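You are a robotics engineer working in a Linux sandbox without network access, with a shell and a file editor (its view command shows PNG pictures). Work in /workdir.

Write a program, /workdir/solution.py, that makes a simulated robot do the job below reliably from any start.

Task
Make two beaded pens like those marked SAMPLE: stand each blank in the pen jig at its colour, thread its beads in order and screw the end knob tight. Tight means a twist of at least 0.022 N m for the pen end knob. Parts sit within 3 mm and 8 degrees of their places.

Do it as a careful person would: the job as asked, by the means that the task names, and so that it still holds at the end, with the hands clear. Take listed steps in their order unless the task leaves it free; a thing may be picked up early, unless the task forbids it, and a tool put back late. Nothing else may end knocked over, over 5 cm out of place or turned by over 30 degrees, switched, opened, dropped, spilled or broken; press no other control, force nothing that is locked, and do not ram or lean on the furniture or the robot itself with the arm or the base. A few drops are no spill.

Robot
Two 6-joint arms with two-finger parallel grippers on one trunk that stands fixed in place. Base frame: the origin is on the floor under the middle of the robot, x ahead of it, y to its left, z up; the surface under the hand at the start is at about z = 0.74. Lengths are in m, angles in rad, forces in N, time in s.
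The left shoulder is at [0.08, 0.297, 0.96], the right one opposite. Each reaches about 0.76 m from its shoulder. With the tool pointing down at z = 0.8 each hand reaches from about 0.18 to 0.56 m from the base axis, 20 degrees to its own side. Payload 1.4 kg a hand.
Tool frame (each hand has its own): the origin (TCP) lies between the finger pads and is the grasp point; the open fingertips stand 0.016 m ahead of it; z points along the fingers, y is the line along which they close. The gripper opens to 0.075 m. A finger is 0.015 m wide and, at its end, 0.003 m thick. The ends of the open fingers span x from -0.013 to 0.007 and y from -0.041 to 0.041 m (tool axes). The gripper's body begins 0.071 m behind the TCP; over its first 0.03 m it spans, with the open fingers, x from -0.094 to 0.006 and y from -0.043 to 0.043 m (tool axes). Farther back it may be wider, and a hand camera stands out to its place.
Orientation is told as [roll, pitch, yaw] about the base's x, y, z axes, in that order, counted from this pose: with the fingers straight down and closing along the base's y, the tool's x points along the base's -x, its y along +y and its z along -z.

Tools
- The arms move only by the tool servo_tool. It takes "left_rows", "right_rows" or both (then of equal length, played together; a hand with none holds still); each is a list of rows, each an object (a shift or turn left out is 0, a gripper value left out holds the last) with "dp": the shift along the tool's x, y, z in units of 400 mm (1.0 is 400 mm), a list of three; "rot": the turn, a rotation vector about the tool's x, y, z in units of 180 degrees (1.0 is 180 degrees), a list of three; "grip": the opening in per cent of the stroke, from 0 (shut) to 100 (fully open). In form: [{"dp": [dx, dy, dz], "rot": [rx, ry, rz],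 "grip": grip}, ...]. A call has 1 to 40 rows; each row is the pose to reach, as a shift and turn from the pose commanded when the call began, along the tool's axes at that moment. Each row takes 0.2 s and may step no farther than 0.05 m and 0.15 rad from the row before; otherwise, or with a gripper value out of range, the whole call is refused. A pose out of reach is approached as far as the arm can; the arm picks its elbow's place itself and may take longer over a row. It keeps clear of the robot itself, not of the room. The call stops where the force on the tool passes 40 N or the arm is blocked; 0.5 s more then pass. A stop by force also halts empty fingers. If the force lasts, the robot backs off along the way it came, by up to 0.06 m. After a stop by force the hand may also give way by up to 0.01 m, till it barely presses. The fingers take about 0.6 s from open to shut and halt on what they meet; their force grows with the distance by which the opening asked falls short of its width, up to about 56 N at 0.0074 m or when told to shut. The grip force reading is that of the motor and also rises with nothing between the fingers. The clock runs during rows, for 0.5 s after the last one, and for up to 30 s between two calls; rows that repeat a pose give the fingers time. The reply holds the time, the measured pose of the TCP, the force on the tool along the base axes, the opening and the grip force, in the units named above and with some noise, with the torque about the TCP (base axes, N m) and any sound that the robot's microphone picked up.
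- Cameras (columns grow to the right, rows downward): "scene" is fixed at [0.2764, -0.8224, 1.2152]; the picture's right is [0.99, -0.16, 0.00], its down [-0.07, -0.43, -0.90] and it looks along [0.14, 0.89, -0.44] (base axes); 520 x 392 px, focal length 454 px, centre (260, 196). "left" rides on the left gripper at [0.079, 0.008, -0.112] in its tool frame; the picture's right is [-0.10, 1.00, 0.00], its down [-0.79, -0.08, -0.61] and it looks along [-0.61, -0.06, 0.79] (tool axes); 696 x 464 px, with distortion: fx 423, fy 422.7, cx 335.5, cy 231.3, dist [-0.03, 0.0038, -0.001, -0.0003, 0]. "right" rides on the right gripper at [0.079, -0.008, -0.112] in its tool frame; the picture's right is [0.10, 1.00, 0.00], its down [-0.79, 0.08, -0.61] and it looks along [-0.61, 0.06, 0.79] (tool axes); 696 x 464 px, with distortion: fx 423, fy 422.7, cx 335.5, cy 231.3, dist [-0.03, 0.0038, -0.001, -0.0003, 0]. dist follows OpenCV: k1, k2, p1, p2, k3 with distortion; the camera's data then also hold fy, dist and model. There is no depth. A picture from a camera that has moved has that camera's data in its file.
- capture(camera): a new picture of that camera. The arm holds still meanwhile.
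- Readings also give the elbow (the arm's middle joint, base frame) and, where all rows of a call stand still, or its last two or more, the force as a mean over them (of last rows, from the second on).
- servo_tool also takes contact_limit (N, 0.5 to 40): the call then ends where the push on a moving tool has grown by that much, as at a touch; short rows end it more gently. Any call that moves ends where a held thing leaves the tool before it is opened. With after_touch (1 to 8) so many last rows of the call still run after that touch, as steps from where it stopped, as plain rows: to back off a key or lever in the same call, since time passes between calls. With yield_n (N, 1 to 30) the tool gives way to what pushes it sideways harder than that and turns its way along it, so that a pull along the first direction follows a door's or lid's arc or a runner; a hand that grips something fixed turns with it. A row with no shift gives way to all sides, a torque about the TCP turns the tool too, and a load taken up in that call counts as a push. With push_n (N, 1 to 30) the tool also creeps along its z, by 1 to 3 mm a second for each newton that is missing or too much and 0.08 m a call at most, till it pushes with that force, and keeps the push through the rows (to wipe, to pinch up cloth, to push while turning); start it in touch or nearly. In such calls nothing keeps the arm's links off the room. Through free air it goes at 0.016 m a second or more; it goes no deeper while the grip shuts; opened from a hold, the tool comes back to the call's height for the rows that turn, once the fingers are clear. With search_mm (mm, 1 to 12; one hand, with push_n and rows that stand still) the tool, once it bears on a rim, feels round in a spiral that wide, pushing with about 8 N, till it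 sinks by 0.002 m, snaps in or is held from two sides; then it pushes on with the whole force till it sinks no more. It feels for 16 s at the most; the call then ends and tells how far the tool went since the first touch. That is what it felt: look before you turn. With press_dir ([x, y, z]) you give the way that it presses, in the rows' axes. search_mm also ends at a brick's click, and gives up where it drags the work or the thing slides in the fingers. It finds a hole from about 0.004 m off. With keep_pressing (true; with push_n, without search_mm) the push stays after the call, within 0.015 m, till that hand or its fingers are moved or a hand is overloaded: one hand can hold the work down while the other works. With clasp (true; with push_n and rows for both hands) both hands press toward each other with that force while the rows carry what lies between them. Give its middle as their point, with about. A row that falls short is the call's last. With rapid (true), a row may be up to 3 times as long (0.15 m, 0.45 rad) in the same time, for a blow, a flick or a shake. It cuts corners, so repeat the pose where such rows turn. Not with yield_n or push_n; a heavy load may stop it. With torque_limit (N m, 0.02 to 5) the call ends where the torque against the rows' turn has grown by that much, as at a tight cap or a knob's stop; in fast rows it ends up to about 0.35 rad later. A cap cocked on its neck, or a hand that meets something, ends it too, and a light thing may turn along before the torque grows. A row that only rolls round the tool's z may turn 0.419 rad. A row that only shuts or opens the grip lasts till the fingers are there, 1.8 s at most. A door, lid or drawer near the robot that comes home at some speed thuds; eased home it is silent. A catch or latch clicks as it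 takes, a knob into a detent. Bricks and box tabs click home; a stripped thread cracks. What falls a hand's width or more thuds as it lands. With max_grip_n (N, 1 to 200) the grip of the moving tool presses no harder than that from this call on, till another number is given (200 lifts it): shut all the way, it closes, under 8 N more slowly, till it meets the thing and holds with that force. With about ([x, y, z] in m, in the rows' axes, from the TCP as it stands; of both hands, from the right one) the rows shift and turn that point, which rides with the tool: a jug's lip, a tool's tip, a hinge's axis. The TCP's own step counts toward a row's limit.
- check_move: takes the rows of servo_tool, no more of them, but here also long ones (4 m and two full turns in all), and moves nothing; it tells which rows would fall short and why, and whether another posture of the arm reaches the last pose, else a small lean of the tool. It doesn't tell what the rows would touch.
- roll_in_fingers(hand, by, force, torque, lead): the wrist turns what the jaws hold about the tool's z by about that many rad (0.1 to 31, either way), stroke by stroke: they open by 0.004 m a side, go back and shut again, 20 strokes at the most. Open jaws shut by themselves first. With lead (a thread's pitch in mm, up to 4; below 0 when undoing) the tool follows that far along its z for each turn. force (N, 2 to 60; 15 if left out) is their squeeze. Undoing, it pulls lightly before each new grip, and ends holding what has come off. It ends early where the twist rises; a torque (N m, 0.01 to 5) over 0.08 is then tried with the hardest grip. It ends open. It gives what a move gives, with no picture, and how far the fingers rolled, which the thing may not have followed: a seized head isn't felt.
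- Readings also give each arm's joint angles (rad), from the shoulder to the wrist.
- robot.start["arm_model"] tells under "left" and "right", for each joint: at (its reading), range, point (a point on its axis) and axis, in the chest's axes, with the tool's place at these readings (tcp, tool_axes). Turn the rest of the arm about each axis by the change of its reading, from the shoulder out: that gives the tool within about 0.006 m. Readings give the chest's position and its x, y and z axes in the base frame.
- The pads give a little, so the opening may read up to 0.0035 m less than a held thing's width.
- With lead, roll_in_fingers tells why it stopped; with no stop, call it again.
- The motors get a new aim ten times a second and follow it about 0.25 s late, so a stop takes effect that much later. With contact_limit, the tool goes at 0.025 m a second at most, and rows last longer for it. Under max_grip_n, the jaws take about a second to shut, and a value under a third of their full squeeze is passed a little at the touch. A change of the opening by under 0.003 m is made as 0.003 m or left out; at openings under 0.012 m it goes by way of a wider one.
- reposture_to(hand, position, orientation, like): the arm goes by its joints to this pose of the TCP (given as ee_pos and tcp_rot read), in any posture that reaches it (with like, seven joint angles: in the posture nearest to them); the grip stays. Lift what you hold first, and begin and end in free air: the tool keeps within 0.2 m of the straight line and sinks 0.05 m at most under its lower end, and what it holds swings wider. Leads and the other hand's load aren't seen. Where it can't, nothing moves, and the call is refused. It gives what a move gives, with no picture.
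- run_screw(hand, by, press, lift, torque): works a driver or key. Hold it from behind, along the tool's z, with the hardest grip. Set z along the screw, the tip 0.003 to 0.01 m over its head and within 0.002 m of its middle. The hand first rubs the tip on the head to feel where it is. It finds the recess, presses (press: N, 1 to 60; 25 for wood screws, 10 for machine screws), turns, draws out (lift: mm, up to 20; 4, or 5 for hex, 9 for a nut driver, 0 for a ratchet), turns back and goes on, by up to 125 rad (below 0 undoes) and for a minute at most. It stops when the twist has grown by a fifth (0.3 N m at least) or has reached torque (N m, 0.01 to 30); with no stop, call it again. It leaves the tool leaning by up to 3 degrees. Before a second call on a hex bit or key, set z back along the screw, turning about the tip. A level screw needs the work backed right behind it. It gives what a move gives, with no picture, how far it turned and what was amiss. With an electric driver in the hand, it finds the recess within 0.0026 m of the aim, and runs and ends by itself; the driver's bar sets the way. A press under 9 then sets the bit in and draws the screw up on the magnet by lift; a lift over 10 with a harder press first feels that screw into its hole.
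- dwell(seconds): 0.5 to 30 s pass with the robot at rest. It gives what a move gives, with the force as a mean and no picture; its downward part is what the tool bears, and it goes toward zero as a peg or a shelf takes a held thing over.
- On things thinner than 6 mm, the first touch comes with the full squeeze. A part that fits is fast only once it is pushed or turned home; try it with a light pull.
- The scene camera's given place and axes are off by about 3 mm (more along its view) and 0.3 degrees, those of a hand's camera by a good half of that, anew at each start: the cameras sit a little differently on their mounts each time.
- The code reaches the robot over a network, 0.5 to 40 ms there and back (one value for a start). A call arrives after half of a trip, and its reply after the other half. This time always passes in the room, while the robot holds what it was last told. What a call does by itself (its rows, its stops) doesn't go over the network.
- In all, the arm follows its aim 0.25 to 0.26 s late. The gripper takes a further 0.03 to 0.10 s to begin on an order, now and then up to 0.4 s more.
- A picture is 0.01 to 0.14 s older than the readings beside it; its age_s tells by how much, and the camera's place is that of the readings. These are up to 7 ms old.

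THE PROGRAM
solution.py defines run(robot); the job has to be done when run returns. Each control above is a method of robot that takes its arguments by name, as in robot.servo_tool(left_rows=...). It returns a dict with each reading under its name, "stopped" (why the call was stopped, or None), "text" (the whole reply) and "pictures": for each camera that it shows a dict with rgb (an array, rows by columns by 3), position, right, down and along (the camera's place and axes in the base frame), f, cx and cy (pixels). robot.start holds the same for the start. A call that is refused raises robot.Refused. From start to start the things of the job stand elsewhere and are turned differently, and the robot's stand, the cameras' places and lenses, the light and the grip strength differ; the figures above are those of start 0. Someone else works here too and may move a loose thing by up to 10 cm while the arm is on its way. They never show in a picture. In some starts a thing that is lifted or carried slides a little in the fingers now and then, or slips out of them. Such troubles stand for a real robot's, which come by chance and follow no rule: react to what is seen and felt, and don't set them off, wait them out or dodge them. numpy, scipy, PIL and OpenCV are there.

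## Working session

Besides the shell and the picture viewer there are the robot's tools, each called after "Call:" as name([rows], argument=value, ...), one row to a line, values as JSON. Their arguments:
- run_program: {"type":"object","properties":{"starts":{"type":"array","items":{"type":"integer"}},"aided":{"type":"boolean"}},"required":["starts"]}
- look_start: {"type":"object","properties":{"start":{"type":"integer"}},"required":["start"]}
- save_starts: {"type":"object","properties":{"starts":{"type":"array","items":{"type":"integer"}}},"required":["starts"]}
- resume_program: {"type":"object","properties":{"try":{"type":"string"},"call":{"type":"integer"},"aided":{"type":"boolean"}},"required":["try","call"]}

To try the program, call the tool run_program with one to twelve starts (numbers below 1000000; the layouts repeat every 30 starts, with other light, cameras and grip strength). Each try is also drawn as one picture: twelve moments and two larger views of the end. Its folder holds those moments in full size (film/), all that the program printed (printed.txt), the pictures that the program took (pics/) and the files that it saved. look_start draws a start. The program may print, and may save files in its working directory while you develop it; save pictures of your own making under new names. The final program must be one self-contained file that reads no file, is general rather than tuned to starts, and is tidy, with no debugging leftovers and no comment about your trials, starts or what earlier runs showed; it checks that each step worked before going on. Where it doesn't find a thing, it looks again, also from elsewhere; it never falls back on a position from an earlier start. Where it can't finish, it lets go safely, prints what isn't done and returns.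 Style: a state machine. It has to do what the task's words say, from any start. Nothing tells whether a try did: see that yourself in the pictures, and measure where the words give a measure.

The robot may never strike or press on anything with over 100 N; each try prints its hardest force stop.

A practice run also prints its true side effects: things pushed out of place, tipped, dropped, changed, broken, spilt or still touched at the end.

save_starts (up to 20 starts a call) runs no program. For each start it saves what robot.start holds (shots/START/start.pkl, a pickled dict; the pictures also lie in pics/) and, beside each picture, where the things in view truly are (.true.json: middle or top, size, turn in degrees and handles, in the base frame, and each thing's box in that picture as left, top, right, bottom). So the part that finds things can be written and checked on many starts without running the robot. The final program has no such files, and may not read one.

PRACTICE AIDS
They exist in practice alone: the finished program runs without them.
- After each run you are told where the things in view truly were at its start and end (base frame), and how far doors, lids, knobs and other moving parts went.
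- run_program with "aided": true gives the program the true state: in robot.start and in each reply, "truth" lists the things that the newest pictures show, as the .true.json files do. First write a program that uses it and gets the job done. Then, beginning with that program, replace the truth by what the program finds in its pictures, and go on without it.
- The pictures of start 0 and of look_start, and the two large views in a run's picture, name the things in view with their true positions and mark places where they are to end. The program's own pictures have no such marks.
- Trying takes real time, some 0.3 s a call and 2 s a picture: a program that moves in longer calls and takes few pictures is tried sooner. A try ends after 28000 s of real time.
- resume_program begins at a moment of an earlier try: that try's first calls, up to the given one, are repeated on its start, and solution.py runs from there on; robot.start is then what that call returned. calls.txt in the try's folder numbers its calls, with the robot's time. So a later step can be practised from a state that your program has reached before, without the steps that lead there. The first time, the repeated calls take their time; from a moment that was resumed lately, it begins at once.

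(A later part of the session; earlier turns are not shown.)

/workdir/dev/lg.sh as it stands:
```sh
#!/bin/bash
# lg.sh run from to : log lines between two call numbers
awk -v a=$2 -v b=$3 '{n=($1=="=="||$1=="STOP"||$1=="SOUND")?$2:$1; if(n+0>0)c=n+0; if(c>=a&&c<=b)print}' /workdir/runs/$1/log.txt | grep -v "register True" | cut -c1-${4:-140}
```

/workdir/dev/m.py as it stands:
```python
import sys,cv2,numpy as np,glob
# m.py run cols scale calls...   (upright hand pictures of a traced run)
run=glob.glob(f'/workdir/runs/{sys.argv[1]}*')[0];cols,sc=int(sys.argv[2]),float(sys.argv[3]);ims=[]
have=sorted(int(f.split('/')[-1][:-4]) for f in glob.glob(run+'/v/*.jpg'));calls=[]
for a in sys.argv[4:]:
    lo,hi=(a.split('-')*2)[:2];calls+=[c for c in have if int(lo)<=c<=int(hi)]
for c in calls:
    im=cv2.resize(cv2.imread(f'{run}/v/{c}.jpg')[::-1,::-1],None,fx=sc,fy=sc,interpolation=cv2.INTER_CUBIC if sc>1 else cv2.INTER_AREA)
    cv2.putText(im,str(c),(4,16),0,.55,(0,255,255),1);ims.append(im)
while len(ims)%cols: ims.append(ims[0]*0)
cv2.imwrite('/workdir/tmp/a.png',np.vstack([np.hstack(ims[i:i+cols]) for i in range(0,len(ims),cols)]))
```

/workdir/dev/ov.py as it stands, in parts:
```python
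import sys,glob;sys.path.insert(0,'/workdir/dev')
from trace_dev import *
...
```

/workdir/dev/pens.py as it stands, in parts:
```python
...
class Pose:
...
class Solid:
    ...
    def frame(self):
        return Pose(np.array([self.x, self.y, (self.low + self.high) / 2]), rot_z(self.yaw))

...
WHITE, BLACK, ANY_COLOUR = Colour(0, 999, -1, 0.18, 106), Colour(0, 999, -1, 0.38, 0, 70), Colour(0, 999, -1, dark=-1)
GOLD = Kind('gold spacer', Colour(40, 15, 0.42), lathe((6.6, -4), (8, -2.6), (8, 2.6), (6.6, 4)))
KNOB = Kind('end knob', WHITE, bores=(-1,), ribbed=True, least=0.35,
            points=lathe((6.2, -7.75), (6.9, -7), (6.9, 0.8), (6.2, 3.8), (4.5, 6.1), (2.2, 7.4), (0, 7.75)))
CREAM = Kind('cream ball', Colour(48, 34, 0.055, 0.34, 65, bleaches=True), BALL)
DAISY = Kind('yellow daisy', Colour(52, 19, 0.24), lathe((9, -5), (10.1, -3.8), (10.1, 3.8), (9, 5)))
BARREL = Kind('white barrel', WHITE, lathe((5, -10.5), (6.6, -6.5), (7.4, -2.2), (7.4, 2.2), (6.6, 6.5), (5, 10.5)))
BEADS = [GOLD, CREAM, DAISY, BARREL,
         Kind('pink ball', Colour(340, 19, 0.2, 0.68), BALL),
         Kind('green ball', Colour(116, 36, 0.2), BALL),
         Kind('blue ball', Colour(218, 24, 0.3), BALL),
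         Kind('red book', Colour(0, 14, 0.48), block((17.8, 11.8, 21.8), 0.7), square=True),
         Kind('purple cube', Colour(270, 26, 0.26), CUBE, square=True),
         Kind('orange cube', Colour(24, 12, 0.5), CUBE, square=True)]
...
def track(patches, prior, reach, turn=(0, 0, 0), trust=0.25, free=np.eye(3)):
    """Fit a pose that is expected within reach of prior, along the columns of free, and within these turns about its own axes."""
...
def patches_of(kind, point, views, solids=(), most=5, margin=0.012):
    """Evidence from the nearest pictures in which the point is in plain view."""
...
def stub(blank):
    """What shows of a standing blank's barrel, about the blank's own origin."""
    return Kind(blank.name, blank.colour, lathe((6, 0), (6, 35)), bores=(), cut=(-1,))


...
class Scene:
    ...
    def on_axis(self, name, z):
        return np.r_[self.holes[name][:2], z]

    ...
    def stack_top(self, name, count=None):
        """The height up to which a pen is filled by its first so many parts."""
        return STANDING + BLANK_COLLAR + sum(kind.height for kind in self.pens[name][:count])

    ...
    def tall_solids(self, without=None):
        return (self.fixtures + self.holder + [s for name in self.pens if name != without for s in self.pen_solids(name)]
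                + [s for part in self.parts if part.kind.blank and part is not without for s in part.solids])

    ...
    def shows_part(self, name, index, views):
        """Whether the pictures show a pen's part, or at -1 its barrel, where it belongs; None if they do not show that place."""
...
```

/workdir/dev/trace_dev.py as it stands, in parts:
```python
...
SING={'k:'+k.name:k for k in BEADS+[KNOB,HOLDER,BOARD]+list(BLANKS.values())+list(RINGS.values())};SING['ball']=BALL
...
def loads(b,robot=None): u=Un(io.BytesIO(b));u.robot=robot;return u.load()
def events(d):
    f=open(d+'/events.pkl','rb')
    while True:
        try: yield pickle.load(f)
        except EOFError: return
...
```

```bash
cd /workdir; sh dev/lg.sh 038_start67 150 235 150 | grep -v "^   grasp"; sh dev/lg.sh 038_start67 725 790 150 | grep -v "^   grasp"
```

```text
   153 settle n4 miss[-0.5 -0.2 -0.9]
   154 follow_loose d[0.4 1.1 1.8] e[-1.3 11.  -2.3] T0
   158 settle n4 miss[ 0.9 -0.3  2.9]
   159 follow_loose d[0.4 0.3 0.1] e[-0.9 11.3 -2.3] T0
   161 grip 10.4 F21.6 z808.9
   163 follow_held n1 q1.84 seen0.68 loc[17.5  0.8 15.9] tilt0.7 e[-2.3 10.9 -1.7] T1
== 163 stand ('teal', -1) t215 real208
   170 settle n2 miss[0.7 0.5 0.9]
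   172 follow_held n2 q1.88 seen0.67 loc[17.3  0.5 15.3] tilt0.2 e[11.6  5.2 -5.7] T0
   172 find_marks teal ring q1.70 seen1.00 d[ 7.5 -2.8  0.1] at[505.3 -78.8 790.1] foot[-8.   3.2 11.3]
   174 settle n2 miss[-0.3  0.8  0.3]
   176 follow_held n2 q1.89 seen0.67 loc[17.4  0.5 14.9] tilt1.0 e[11.9  4.1 -5.6] T1
   176 find_marks teal ring q1.70 seen1.00 d[ 7.8 -2.6  0.2] at[505.6 -78.7 790.2] foot[-1.8  0.   7.2]
   STOP 177 stopped in row 9 (right hand): the force on the tool changed by as much as was asked; the commanded pose now l
   TEXT 177 stopped in row 9 (right hand): the force on the tool changed by as much as was asked; the commanded pose now lies on the row's line, as fa
stand: the teal blank did not go into the jig
== 177 recover ('teal', -1) t231 real229
== 178 stand ('teal', -1) t234 real233
   187 settle n3 miss[1.1 0.1 1.7]
   189 follow_held n2 q1.89 seen0.67 loc[17.3  0.4 14.3] tilt0.5 e[12.9  4.2 -4. ] T1
   189 find_marks teal ring q1.72 seen1.00 d[ 7.6 -3.2  0.7] at[505.5 -79.3 790.7] foot[-7.7  3.  11.4]
   192 settle n3 miss[-0.3 -0.1 -0.4]
   194 follow_held n2 q1.90 seen0.67 loc[17.7  0.6 14.1] tilt1.3 e[12.2  3.9 -4.9] T3
   194 find_marks teal ring q1.69 seen1.00 d[ 7.4 -2.7  0.6] at[505.2 -78.8 790.6] foot[-0.2 -1.3  6.4]
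   STOP 195 stopped in row 8 (right hand): the force on the tool changed by as much as was asked; the commanded pose now l
   TEXT 195 stopped in row 8 (right hand): the force on the tool changed by as much as was asked; the commanded pose now lies on the row's line, as fa
stand: the teal blank did not go into the jig
== 195 recover ('teal', -1) t248 real251
== 196 stand ('teal', -1) t252 real254
   204 settle n2 miss[ 0.1 -0.4 -0.1]
   206 follow_held n2 q1.95 seen0.66 loc[18.2  0.4 13.6] tilt0.3 e[11.9  4.6 -5. ] T1
   206 find_marks teal ring q1.72 seen1.00 d[ 7.1 -3.2  0.9] at[505.  -79.2 790.9] foot[-8.7  2.5  8.6]
   207 settle n1 miss[-0.3  0.7  0.7]
   209 follow_held n2 q1.98 seen0.66 loc[17.6  0.5 12.9] tilt0.6 e[11.4  4.5 -4.7] T2
   209 find_marks teal ring q1.71 seen1.00 d[ 7.  -3.1  1.4] at[504.9 -79.2 791.4] foot[-1.3  0.1  8.1]
   STOP 210 stopped in row 8 (right hand): the force on the tool changed by as much as was asked; the commanded pose now l
   TEXT 210 stopped in row 8 (right hand): the force on the tool changed by as much as was asked; the commanded pose now lies on the row's line, as fa
stand: the teal blank did not go into the jig
== 210 recover ('teal', -1) t262 real268
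== 211 stand ('teal', -1) t265 real271
   219 settle n2 miss[ 0.2 -0.6  0.5]
   221 follow_held n2 q1.97 seen0.68 loc[17.8  0.5 12.3] tilt0.5 e[12.   4.5 -4.4] T2
   221 find_marks teal ring q1.71 seen1.00 d[ 6.5 -3.6  1.9] at[504.3 -79.6 791.9] foot[-7.6  2.6  8.5]
   224 settle n3 miss[0.  0.7 0.8]
   226 follow_held n2 q1.92 seen0.68 loc[18.2  0.6 12.2] tilt0.5 e[11.4  4.2 -4.5] T3
   226 find_marks teal ring q1.72 seen1.00 d[ 6.6 -3.6  2.3] at[504.5 -79.7 792.3] foot[-0.   0.5  7.1]
   STOP 227 stopped in row 14 (right hand): the force on the tool changed by as much as was asked; the commanded pose now 
   TEXT 227 stopped in row 14 (right hand): the force on the tool changed by as much as was asked; the commanded pose now lies on the row's line, as f
   231 shows_part teal -1 True
== 231 inspect ('pink', 0) t282 real295
   725 settle n6 miss[ 0.2  0.4 -1.4]
   727 follow_held n2 q1.32 seen0.57 loc[2.7 0.  9.8] tilt0.4 e[ 1.6 -1.5  1.9] T0
   727 find_tip q1.21 d[-0.   0.8 -0.3] at[500.4  -7.1 910.8] foot[-0.1 -0.4  4.4]
   730 follow_held n2 q1.32 seen0.56 loc[2.6 0.  9.7] tilt0.1 e[ 1.4 -1.6  0.9] T0
   730 find_tip q1.01 d[ 0.1 -1.1  0. ] at[500.5  -8.2 910.8] foot[-0.1  0.6 -1.6]
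   734 find_marks pink ball q1.73 seen0.82 d[-2.5 -0.1 -1.3] at[497.8  -7.7 895.8] foot[ 0.4  0.8 13.2]
   737 find_marks pink ball q1.77 seen0.82 d[ 0.5 -0.5  2.7] at[497.8  -8.3 901.7] foot[-0.1  1.3 13.7]
== 740 tighten ('pink', 6) t861 real921
   743 find_marks pink blank q1.78 seen1.00 d[-0.5 -0.7  0. ] at[496.9  -6.7 795. ]
   747 settle n3 miss[0.9 0.1 1. ]
   748 grip 10.9 F24.5 z804.8
   758 find_marks pink ball q0.50 seen0.51 d[-1.  -0.4  0.9] at[496.4  -6.4 915.7]
tighten: the knob of the pink pen is not seen
== 758 recover ('pink', 6) t885 real972
   772 shows_part pink 5 False
   772 shows_part pink 4 True
== 772 survey ('pink', 6) t902 real985
```

```bash
cd /workdir; rm -f tmp/a.png; python dev/ov.py 6 follow_held,find_marks 038_start67:176 038_start67:194 038_start67:758; cp tmp/a.png tmp/b.png; python dev/m.py 038_start67 4 0.6 175-176 756-772; python - <<'EOF'
import cv2,numpy as np
a,b=cv2.imread('/workdir/tmp/a.png'),cv2.imread('/workdir/tmp/b.png')
w=max(a.shape[1],b.shape[1]);pad=lambda i:np.pad(i,((0,0),(0,w-i.shape[1]),(0,0)))
cv2.imwrite('/workdir/tmp/a.png',np.vstack([pad(b),pad(a)]))
EOF
sh dev/lg.sh 038_start67 140 152 150;  sh dev/lg.sh 038_start67 100 135 150 | grep -v grasp; grep "^17[4-7] " runs/038_start67/moves.txt | cut -c1-170
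```

```text
   142 follow_loose d[ 3.   3.1 -1.7] e[ 3.5  1.5 -3.3] T0
   143 settle n1 miss[ 0.3 -1.3  4.1]
   144 follow_loose d[-5.1  8.1 -3.3] e[-4.6  6.5 -4.9] T0
   148 settle n4 miss[0.1 0.4 1.8]
   149 follow_loose d[2.9 3.4 0.7] e[-1.7  9.9 -4.1] T0
   100 settle n3 miss[0.9 0.2 1.4]
   101 follow_loose d[-0.9  1.1  2.2] e[-2.7  4.7  0.8] T0
   103 settle n2 miss[ 0.3 -0.4  1.5]
   104 follow_loose d[0.8 0.5 0.1] e[-1.9  5.2  0.9] T0
   106 grip 10.9 F15.9 z815.2
   108 follow_held n1 q1.97 seen0.75 loc[18.9  0.4 23.2] tilt0.5 e[-6.4  4.2  0.9] T0
== 108 stand ('pink', -1) t149 real146
   117 settle n4 miss[ 0.7 -0.4 -0.5]
   119 follow_held n2 q1.79 seen0.75 loc[19.1  0.3 22.9] tilt0.3 e[ 4.1  2.4 -3.5] T1
   119 find_marks pink ring q1.97 seen1.00 d[4.6 3.3 2.5] at[501.9  -2.7 792.5] foot[-4.5 -4.9  7.1]
   122 settle n3 miss[-0.8  0.8  0.1]
   124 follow_held n2 q1.83 seen0.75 loc[19.   0.4 23. ] tilt0.1 e[ 4.1  3.2 -2.2] T1
   124 find_marks pink ring q1.96 seen1.00 d[4.6 3.7 2.4] at[502.   -2.3 792.4] foot[-0.6  1.   7.2]
   129 shows_part pink -1 True
== 129 inspect ('teal', -1) t171 real172
174 r 4 t228.3 grip [504.9 -78.2 863.7] lag [-1.   1.4  0.6] dq [0.1, -0.23, -0.08, 0.51, 0.08, 0.07] gap10.4 F [-2.2, -0.9, 2.9] 
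177 r 14 t230.9 grip [510.8 -74.4 852.2] lag [4.9 5.2 1.1] dq [0.06, 2.25, -0.04, -5.24, -0.26, 0.08] gap10.4 F [0.7, -0.7, -0.5] {'contact_limit': 8}
```

View /workdir/tmp/a.png

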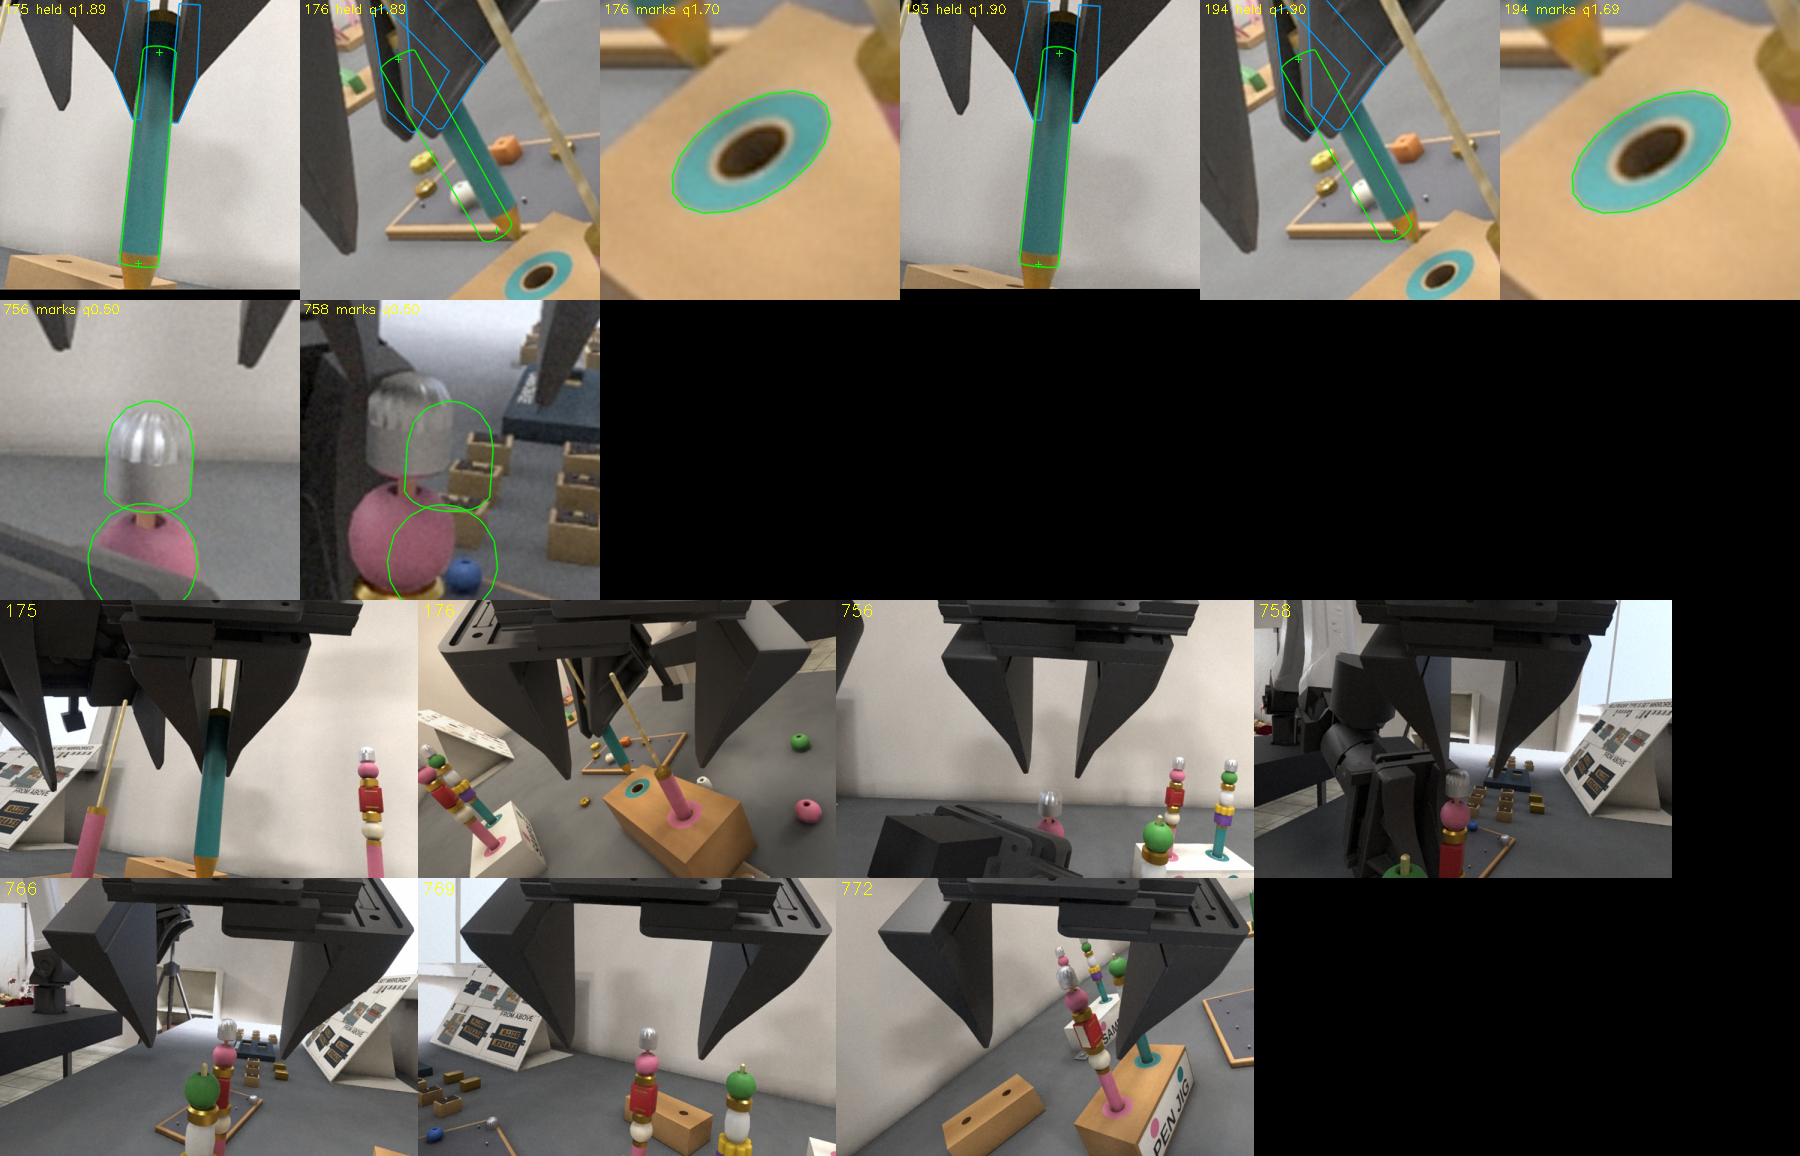

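```bash
cd /workdir; grep -n "intersect" src/*; cat > tmp/t3.py <<'EOF'
import sys;sys.path.insert(0,'/workdir/dev')
from ov import *
REC={'pink':['cream ball','gold spacer','red book','gold spacer','pink ball','end knob'],'teal':['purple cube','yellow daisy','white barrel','gold spacer','green ball','end knob']}
def per(s,name,index,views):
    if index<0: kind,point=stub(BLANKS[name]),s.on_axis(name,STANDING)
    else:
        kind=s.pens[name][index];point=s.on_axis(name,s.stack_top(name,index)+kind.height/2+0.003*(kind is KNOB))
    patches=patches_of(kind,point,views,s.tall_solids(name),margin=0.014)
    return [track([p],Pose(point,np.eye(3)),0.008,(0,0,1.0*kind.square),0.1,p.frame.R@SIDEWAYS).quality for p in patches]
R={}
for d in sorted(glob.glob('/workdir/runs/03[358]_start*')):
    for c,st,name,b,r in events(d):
        if name=='shows_part':
            s,n,i,vs=loads(b)[0];r=loads(r)
            q=per(s,n,i,vs);k=s.pens[n][i].name if i>=0 else 'blank'
            R.setdefault(k,[[],[]])[0].append((d[-2:],c,r,np.round(q,2).tolist()))
            if i==len(s.pens[n])-1 and i<5:
                s.pens[n].append(SING['k:'+REC[n][i+1]]);q=per(s,n,i+1,vs)
                R.setdefault(REC[n][i+1],[[],[]])[1].append((d[-2:],c,s.shows_part(n,i+1,vs),np.round(q,2).tolist()))
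for k,(p,n) in R.items():
    f=lambda r:np.mean(r[3]) if r[3] else 9
    print(k,len(p),len(n),'\n  +',sorted(p,key=f)[:3],'\n  -',sorted([x for x in n if x[3]],key=f)[::-1][:3])
EOF
python tmp/t3.py
```

```text
src/10_geom.py:59:def intersect(origins, directions):
src/75_look.py:76:    return 1 - cv2.intersectConvexConvex(part, cover)[0] / cv2.contourArea(part)
blank 21 0 
  + [('60', 160, True, [1.33, 0.73]), ('33', 343, True, [1.23, 1.27, 1.35]), ('37', 241, True, [1.44, 1.18])] 
  - []
cream ball 8 10 
  + [('31', 481, True, [0.5, 1.55]), ('48', 430, True, [0.74, 0.88, 1.58]), ('60', 209, True, [1.72, 0.46])] 
  - [('48', 80, False, [0.26, 0.48]), ('60', 99, False, [0.55, 0.15]), ('37', 196, False, [0.35, 0.35])]
purple cube 11 11 
  + [('33', 336, False, [0.01, 0.29]), ('33', 343, False, [0.29, 0.2, 0.3]), ('33', 656, False, [0.38, 0.34, 0.19])] 
  - [('33', 656, False, [0.38, 0.34, 0.19]), ('37', 241, False, [0.25, 0.31]), ('33', 343, False, [0.29, 0.2, 0.3])]
yellow daisy 8 11 
  + [('48', 294, True, [1.24, 1.46, 1.7]), ('37', 522, True, [1.64, 1.55]), ('31', 270, True, [1.71, 1.59])] 
  - [('37', 490, False, [0.22]), ('33', 656, False, [0.0, 0.38, 0.26]), ('60', 443, False, [0.17])]
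white barrel 7 8 
  + [('60', 573, True, [0.76, 0.59, 0.58]), ('31', 306, True, [0.81, 0.6]), ('60', 552, True, [1.16, 0.44])] 
  - [('67', 545, False, [0.37]), ('48', 294, False, [0.4, 0.28, 0.22]), ('48', 253, False, [0.06, 0.48])]
gold spacer 20 22 
  + [('31', 519, True, [0.95]), ('33', 253, True, [0.96, 1.09]), ('37', 603, True, [1.09, 1.12, 1.14])] 
  - [('37', 280, False, [0.44]), ('67', 279, False, [0.43]), ('37', 556, False, [0.2, 0.57])]
green ball 6 8 
  + [('31', 443, True, [1.66, 1.02]), ('35', 667, True, [1.58, 1.17]), ('67', 683, True, [1.27, 1.52])] 
  - [('33', 841, False, [0.13, 0.19]), ('60', 663, False, [0.12, 0.19]), ('67', 641, False, [0.17, 0.08])]
end knob 1 13 
  + [('67', 772, False, [0.18, 0.3, 0.47])] 
  - [('35', 667, False, [0.54, 0.43]), ('67', 772, False, [0.18, 0.3, 0.47]), ('60', 707, False, [0.22, 0.4])]
red book 7 6 
  + [('67', 366, True, [0.95]), ('35', 414, True, [0.82, 1.45]), ('31', 564, True, [1.23])] 
  - [('37', 318, False, [0.23, 0.45]), ('33', 181, False, [0.22, 0.33]), ('60', 251, False, [0.23])]
pink ball 7 6 
  + [('37', 446, True, [1.51, 1.23]), ('35', 745, True, [1.41, 1.34]), ('31', 639, True, [1.45, 1.33])] 
  - [('37', 403, False, [0.28, 0.08]), ('60', 354, False, [0.11, 0.12]), ('67', 418, False, [0.13, 0.08])]
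```

```bash
cd /workdir; sh dev/lg.sh 038_start67 838 880 110 | grep "find_tip" | head -8; cat runs/038_start6*/log.txt | grep "find_tip" | awk '{print substr($3,2)}' | sort -n | awk '{a[NR]=$1} END{print NR; for(i=1;i<=NR;i+=int(NR/15)) printf a[i]" "}'; echo; grep -c settle runs/038_start6*/log.txt; grep RAISED runs/038_start6*/log.txt; grep TEXT runs/038_start6*/log.txt | grep -v "force on the tool changed" | cut -c1-220 | head; python - <<'EOF'
import re
for r in('60','67'):
    L=[l.split() for l in open(f'/workdir/runs/038_start{r}/log.txt') if l.startswith('==')]
    print(r,[(a[2][:5],int(b[1])-int(a[1])) for a,b in zip(L,L[1:]) if a[2] in('thread','stand','start_knob','tighten')])
EOF
```

```text
   847 find_tip q1.05 d[8.7 7.2 1.4] at[506.    1.2 911.4] foot[-7.2 -6.1 13.4]
   852 find_tip q0.01 d[-1.5 -1.1 -1.2] at[504.5   0.  910.1] foot[1.3 2.  6.4]
   860 find_tip q1.03 d[-3.6 -1.1  1.1] at[501.   -1.1 911.3] foot[3.9 1.5 5. ]
   871 find_tip q1.07 d[4.  0.5 0.7] at[504.9  -0.6 912. ] foot[-3.7 -1.  12.8]
   874 find_tip q0.02 d[-6.  -3.4  0. ] at[498.9  -4.  912. ] foot[ 6.1  0.5 10.3]
   878 find_tip q1.13 d[2.9 0.4 2. ] at[507.8  -0.2 912. ] foot[-3.2  1.1 12.4]
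141
-0.08 0.09 0.39 0.81 0.94 1.02 1.05 1.12 1.21 1.33 1.41 1.46 1.53 1.58 1.72 1.79 
runs/038_start60/log.txt:71
runs/038_start67/log.txt:129
runs/038_start60/log.txt:   75 settle n5 miss[ 0.2 -0.1  5.6] RAISED
runs/038_start60/log.txt:   681 settle n5 miss[1.3 0.4 6. ] RAISED
runs/038_start67/log.txt:   869 settle n9 miss[ 0.4 -0.6  7.7] RAISED
runs/038_start67/log.txt:   899 settle n14 miss[-0.2  1.1  6.4] RAISED
runs/038_start67/log.txt:   914 settle n13 miss[ 0.5 -0.6  6.4] RAISED
runs/038_start67/log.txt:   947 settle n13 miss[0.6 0.  6.8] RAISED
runs/038_start67/log.txt:   975 settle n8 miss[-0.1  0.1  5.8] RAISED
runs/038_start67/log.txt:   1007 settle n14 miss[0.8 0.1 8.4] RAISED
runs/038_start67/log.txt:   1029 settle n12 miss[-0.3  0.1  7.5] RAISED
runs/038_start67/log.txt:   1040 settle n9 miss[0.9 0.7 6.5] RAISED
runs/038_start67/log.txt:   1051 settle n9 miss[1.1 0.3 8.4] RAISED
runs/038_start67/log.txt:   1072 settle n5 miss[ 0.5 -0.1  5.8] RAISED
runs/038_start67/log.txt:   1108 settle n9 miss[ 1.5 -0.2  8.5] RAISED
runs/038_start67/log.txt:   1144 settle n9 miss[-0.1  0.8 11.4] RAISED
runs/038_start67/log.txt:   1180 settle n7 miss[0.6 0.3 8.7] RAISED
runs/038_start67/log.txt:   1191 settle n9 miss[0.2 0.2 9.3] RAISED
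runs/038_start67/log.txt:   1219 settle n9 miss[0.1 0.  5.8] RAISED
runs/038_start67/log.txt:   1263 settle n6 miss[0.2 0.3 7.5] RAISED
runs/038_start67/log.txt:   1273 settle n8 miss[0.2 0.4 8.1] RAISED
runs/038_start60/log.txt:   TEXT 125 left hand would fall short: row 3, 4 (row 3: the arm would meet the other arm; short by 0.031 m and 0.0 rad; another posture of the arm reaches the last pose)
runs/038_start60/log.txt:   TEXT 134 left hand would fall short: row 4 (row 4: the arm would meet the other arm; short by 0.019 m and 0.0 rad; no clear posture reaches the last pose from here; it does with the tool turne
runs/038_start60/log.txt:   TEXT 135 right hand would fall short: row 2, 3, 4 (row 2: the arm would meet the other arm; short by 0.013 m and 0.0 rad; no clear posture reaches the last pose from here; it does with the too
runs/038_start60/log.txt:   TEXT 136 right hand would fall short: row 4, 5, 6 (row 4: the arm would meet the other arm; short by 0.008 m and 0.0 rad; no clear posture reaches the last pose from here; it does with the too
runs/038_start60/log.txt:   TEXT 137 right hand would fall short: row 3, 4 (row 3: the arm would meet the other arm; short by 0.008 m and 0.052 rad; no clear posture reaches the last pose from here; it does with the tool
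runs/038_start60/log.txt:   TEXT 138 right hand would fall short: row 6, 7 (row 6: the arm would meet the other arm; short by 0.015 m and 0.105 rad; no clear posture reaches the last pose from here; it does with the tool
runs/038_start60/log.txt:   TEXT 139 right hand would fall short: row 3, 4, 5, 6 (row 3: the arm would meet the other arm; short by 0.008 m and 0.087 rad; no clear posture reaches the last pose from here; it does with th
runs/038_start60/log.txt:   TEXT 140 right hand would fall short: row 5, 6, 7, 8, 9 (row 5: the arm would meet the other arm; short by 0.007 m and 0.105 rad; no clear posture reaches the last pose from here; it does with
runs/038_start60/log.txt:   TEXT 143 left hand would fall short: row 4 (row 4: the arm would meet the other arm; short by 0.02 m and 0.0 rad; no clear posture reaches the last pose from here; it does with the tool turned
runs/038_start60/log.txt:   TEXT 144 right hand would fall short: row 1, 2, 3, 4, 5, 6, 7, 8, 9, 10, 11 (row 1: the arm would meet the other arm; short by 0.005 m and 0.035 rad; another posture of the arm reaches the las
60 [('stand', 19), ('stand', 40), ('threa', 29), ('threa', 22), ('threa', 41), ('threa', 23), ('threa', 23), ('threa', 27), ('threa', 48), ('threa', 22), ('threa', 24), ('threa', 22), ('start', 32), ('tight', 105), ('start', 33), ('tight', 140)]
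67 [('stand', 21), ('stand', 14), ('stand', 17), ('stand', 14), ('stand', 20), ('threa', 26), ('threa', 23), ('threa', 26), ('threa', 32), ('threa', 25), ('threa', 20), ('threa', 23), ('threa', 24), ('threa', 32), ('threa', 22), ('start', 37), ('tight', 18), ('start', 219)]
```

```bash
cd /workdir; sh dev/lg.sh 038_start60 66 80 120;  grep "^7[0-9] " runs/038_start60/moves.txt | cut -c1-150; sh dev/lg.sh 038_start60 670 690 120;  grep "^6\(7[5-9]\|8[0-4]\) " runs/038_start60/moves.txt | cut -c1-150
```

```text
   68 follow_loose d[-0.5  1.4 -3.9] e[-0.6  1.4 -3.6] T0
   69 settle n1 miss[-1.9 -0.5  1.8]
   70 follow_loose d[-2.5  0.3 -3.4] e[-2.6  0.3 -3.1] T0
   75 settle n3 miss[ 0.2 -0.1  1.3]
   75 settle n5 miss[ 0.2 -0.1  5.6] RAISED
   76 follow_loose d[0.1 0.3 0.4] e[-2.5  0.6 -2.7] T0
   78 grip 11.2 F24.6 z815.4
   80 follow_held n1 q1.85 seen0.75 loc[19.3  0.2 24.3] tilt0.8 e[-2.5  0.6 -1.8] T1
== 80 stand ('pink', -1) t114 real110
71 l 4 t102.3 grip [626.5 148.3 819. ] lag [1.2 0.  3.4] dq [-0.17, -0.28, -0.45, 0.72, -0.26, 0.06] gap38.0 F [-0.5, -0.6, 0.7] 
72 l 4 t103.6 grip [627.2 149.3 819. ] lag [2.9 1.3 6.1] dq [-0.12, -0.46, -0.4, 0.34, -0.02, -0.01] gap38.0 F [-0.4, 0.3, 1.0] 
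73 l 4 t104.9 grip [627.7 149.1 826.3] lag [2.3 0.8 6.4] dq [-0.03, -0.53, -0.21, 0.09, 0.18, -0.11] gap38.0 F [-0.8, 0.2, 1.8] 
74 l 4 t106.2 grip [625.8 149.7 819.6] lag [2.2 1.5 4.8] dq [-0.16, -0.34, -0.24, 0.09, 0.33, -0.06] gap38.0 F [6.4, -2.9, -1.7] 
75 l 4 t107.6 grip [625.7 148.2 821.3] lag [2.5 1.4 6.2] dq [-0.05, -0.52, -0.2, 0.08, 0.17, -0.15] gap38.0 F [1.3, -0.9, 1.2] 
77 l 1 t108.5 grip [624.7 148.8 816.8] lag [1.6 1.9 3.2] dq [-0.04, -0.22, -0.25, 0.25, 0.26, -0.11] gap38.0 F [1.0, 0.7, 0.8] 
78 l 1 t111.0 grip [624.2 148.3 815.4] lag [1.2 1.5 1.8] dq [-0.04, -0.14, 0.02, -0.19, 0.11, -0.05] gap11.2 F [1.4, -0.9, 1.0] {'max_grip_n': 18.0}
79 l 14 t114.3 grip [622.3 148.1 882.8] lag [-0.7  1.2 -5.8] dq [-0.04, 0.47, 0.31, -0.35, -0.2, 0.0] gap11.2 F [0.2, 0.7, -2.3] 
   671 locate green ball q2.26 at[622.7  38.1 745.6] tilt0 e[-0.3  0.1 -2.4] T0
== 671 pick ('teal', 4) t769 real817
   grasp left -20/40 g14 z1>-34/40
   674 follow_loose d[0.1 2.2 1.5] e[-0.2  2.3 -0.9] T0
   675 settle n1 miss[2.  1.5 4.4]
   676 follow_loose d[0.2 1.5 1. ] e[-0.1  1.6 -1.4] T0
   681 settle n3 miss[1.3 0.4 0.5]
   681 settle n5 miss[1.3 0.4 6. ] RAISED
   682 follow_loose d[-0.8 -1.3 -0.4] e[-0.9  0.3 -1.9] T0
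   683 grip 16.6 F15.8 z752.2
   685 follow_held n1 q1.84 seen0.72 loc[ 5.4 -0.1 13.1] tilt1.1 e[-0.3  0.2 -0.4] T1
== 685 thread ('teal', 4) t786 real828
675 l 4 t774.7 grip [624.8  41.8 774.5] lag [2.1 1.4 4.5] dq [-0.14, -0.56, 0.29, -0.28, -0.14, 0.08] gap33.0 F [7.8, -3.5, -1.1] 
677 l 4 t776.2 grip [624.   41.6 750.7] lag [1.1 1.9 3.2] dq [-0.16, -0.47, 0.26, 0.02, -0.24, 0.01] gap33.0 F [-1.6, 0.4, 1.1] 
678 l 4 t777.5 grip [625.9  40.3 752.1] lag [3.6 1.3 7.1] dq [-0.11, -0.86, 0.52, -0.64, 0.13, 0.07] gap33.0 F [1.5, 0.1, 0.6] 
679 l 4 t778.8 grip [623.9  41.3 758. ] lag [1.1 1.6 5. ] dq [0.0, -0.82, 0.68, -0.3, 0.32, 0.02] gap33.0 F [-8.6, 4.6, 2.0] 
680 l 4 t780.1 grip [623.7  40.  754. ] lag [1.4 0.9 5. ] dq [-0.05, -0.67, 0.36, -0.13, 0.17, 0.03] gap33.0 F [1.5, -1.9, 1.5] 
681 l 4 t781.5 grip [624.3  40.  753.7] lag [2.6 0.8 5.4] dq [-0.1, -0.7, 0.5, -0.58, 0.14, 0.02] gap33.0 F [4.9, -2.0, 0.0] 
683 l 1 t783.6 grip [623.9  39.8 752.2] lag [2.2 0.7 4. ] dq [-0.09, -0.48, 0.3, -0.42, 0.06, 0.04] gap16.6 F [4.5, -0.9, 0.3] {'max_grip_n': 18.0}
684 l 7 t785.5 grip [619.8  41.9 791.1] lag [-1.9  2.6 -7. ] dq [-0.09, 0.29, 0.88, -0.69, 0.06, 0.05] gap16.6 F [0.3, -1.0, -1.3] 
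```

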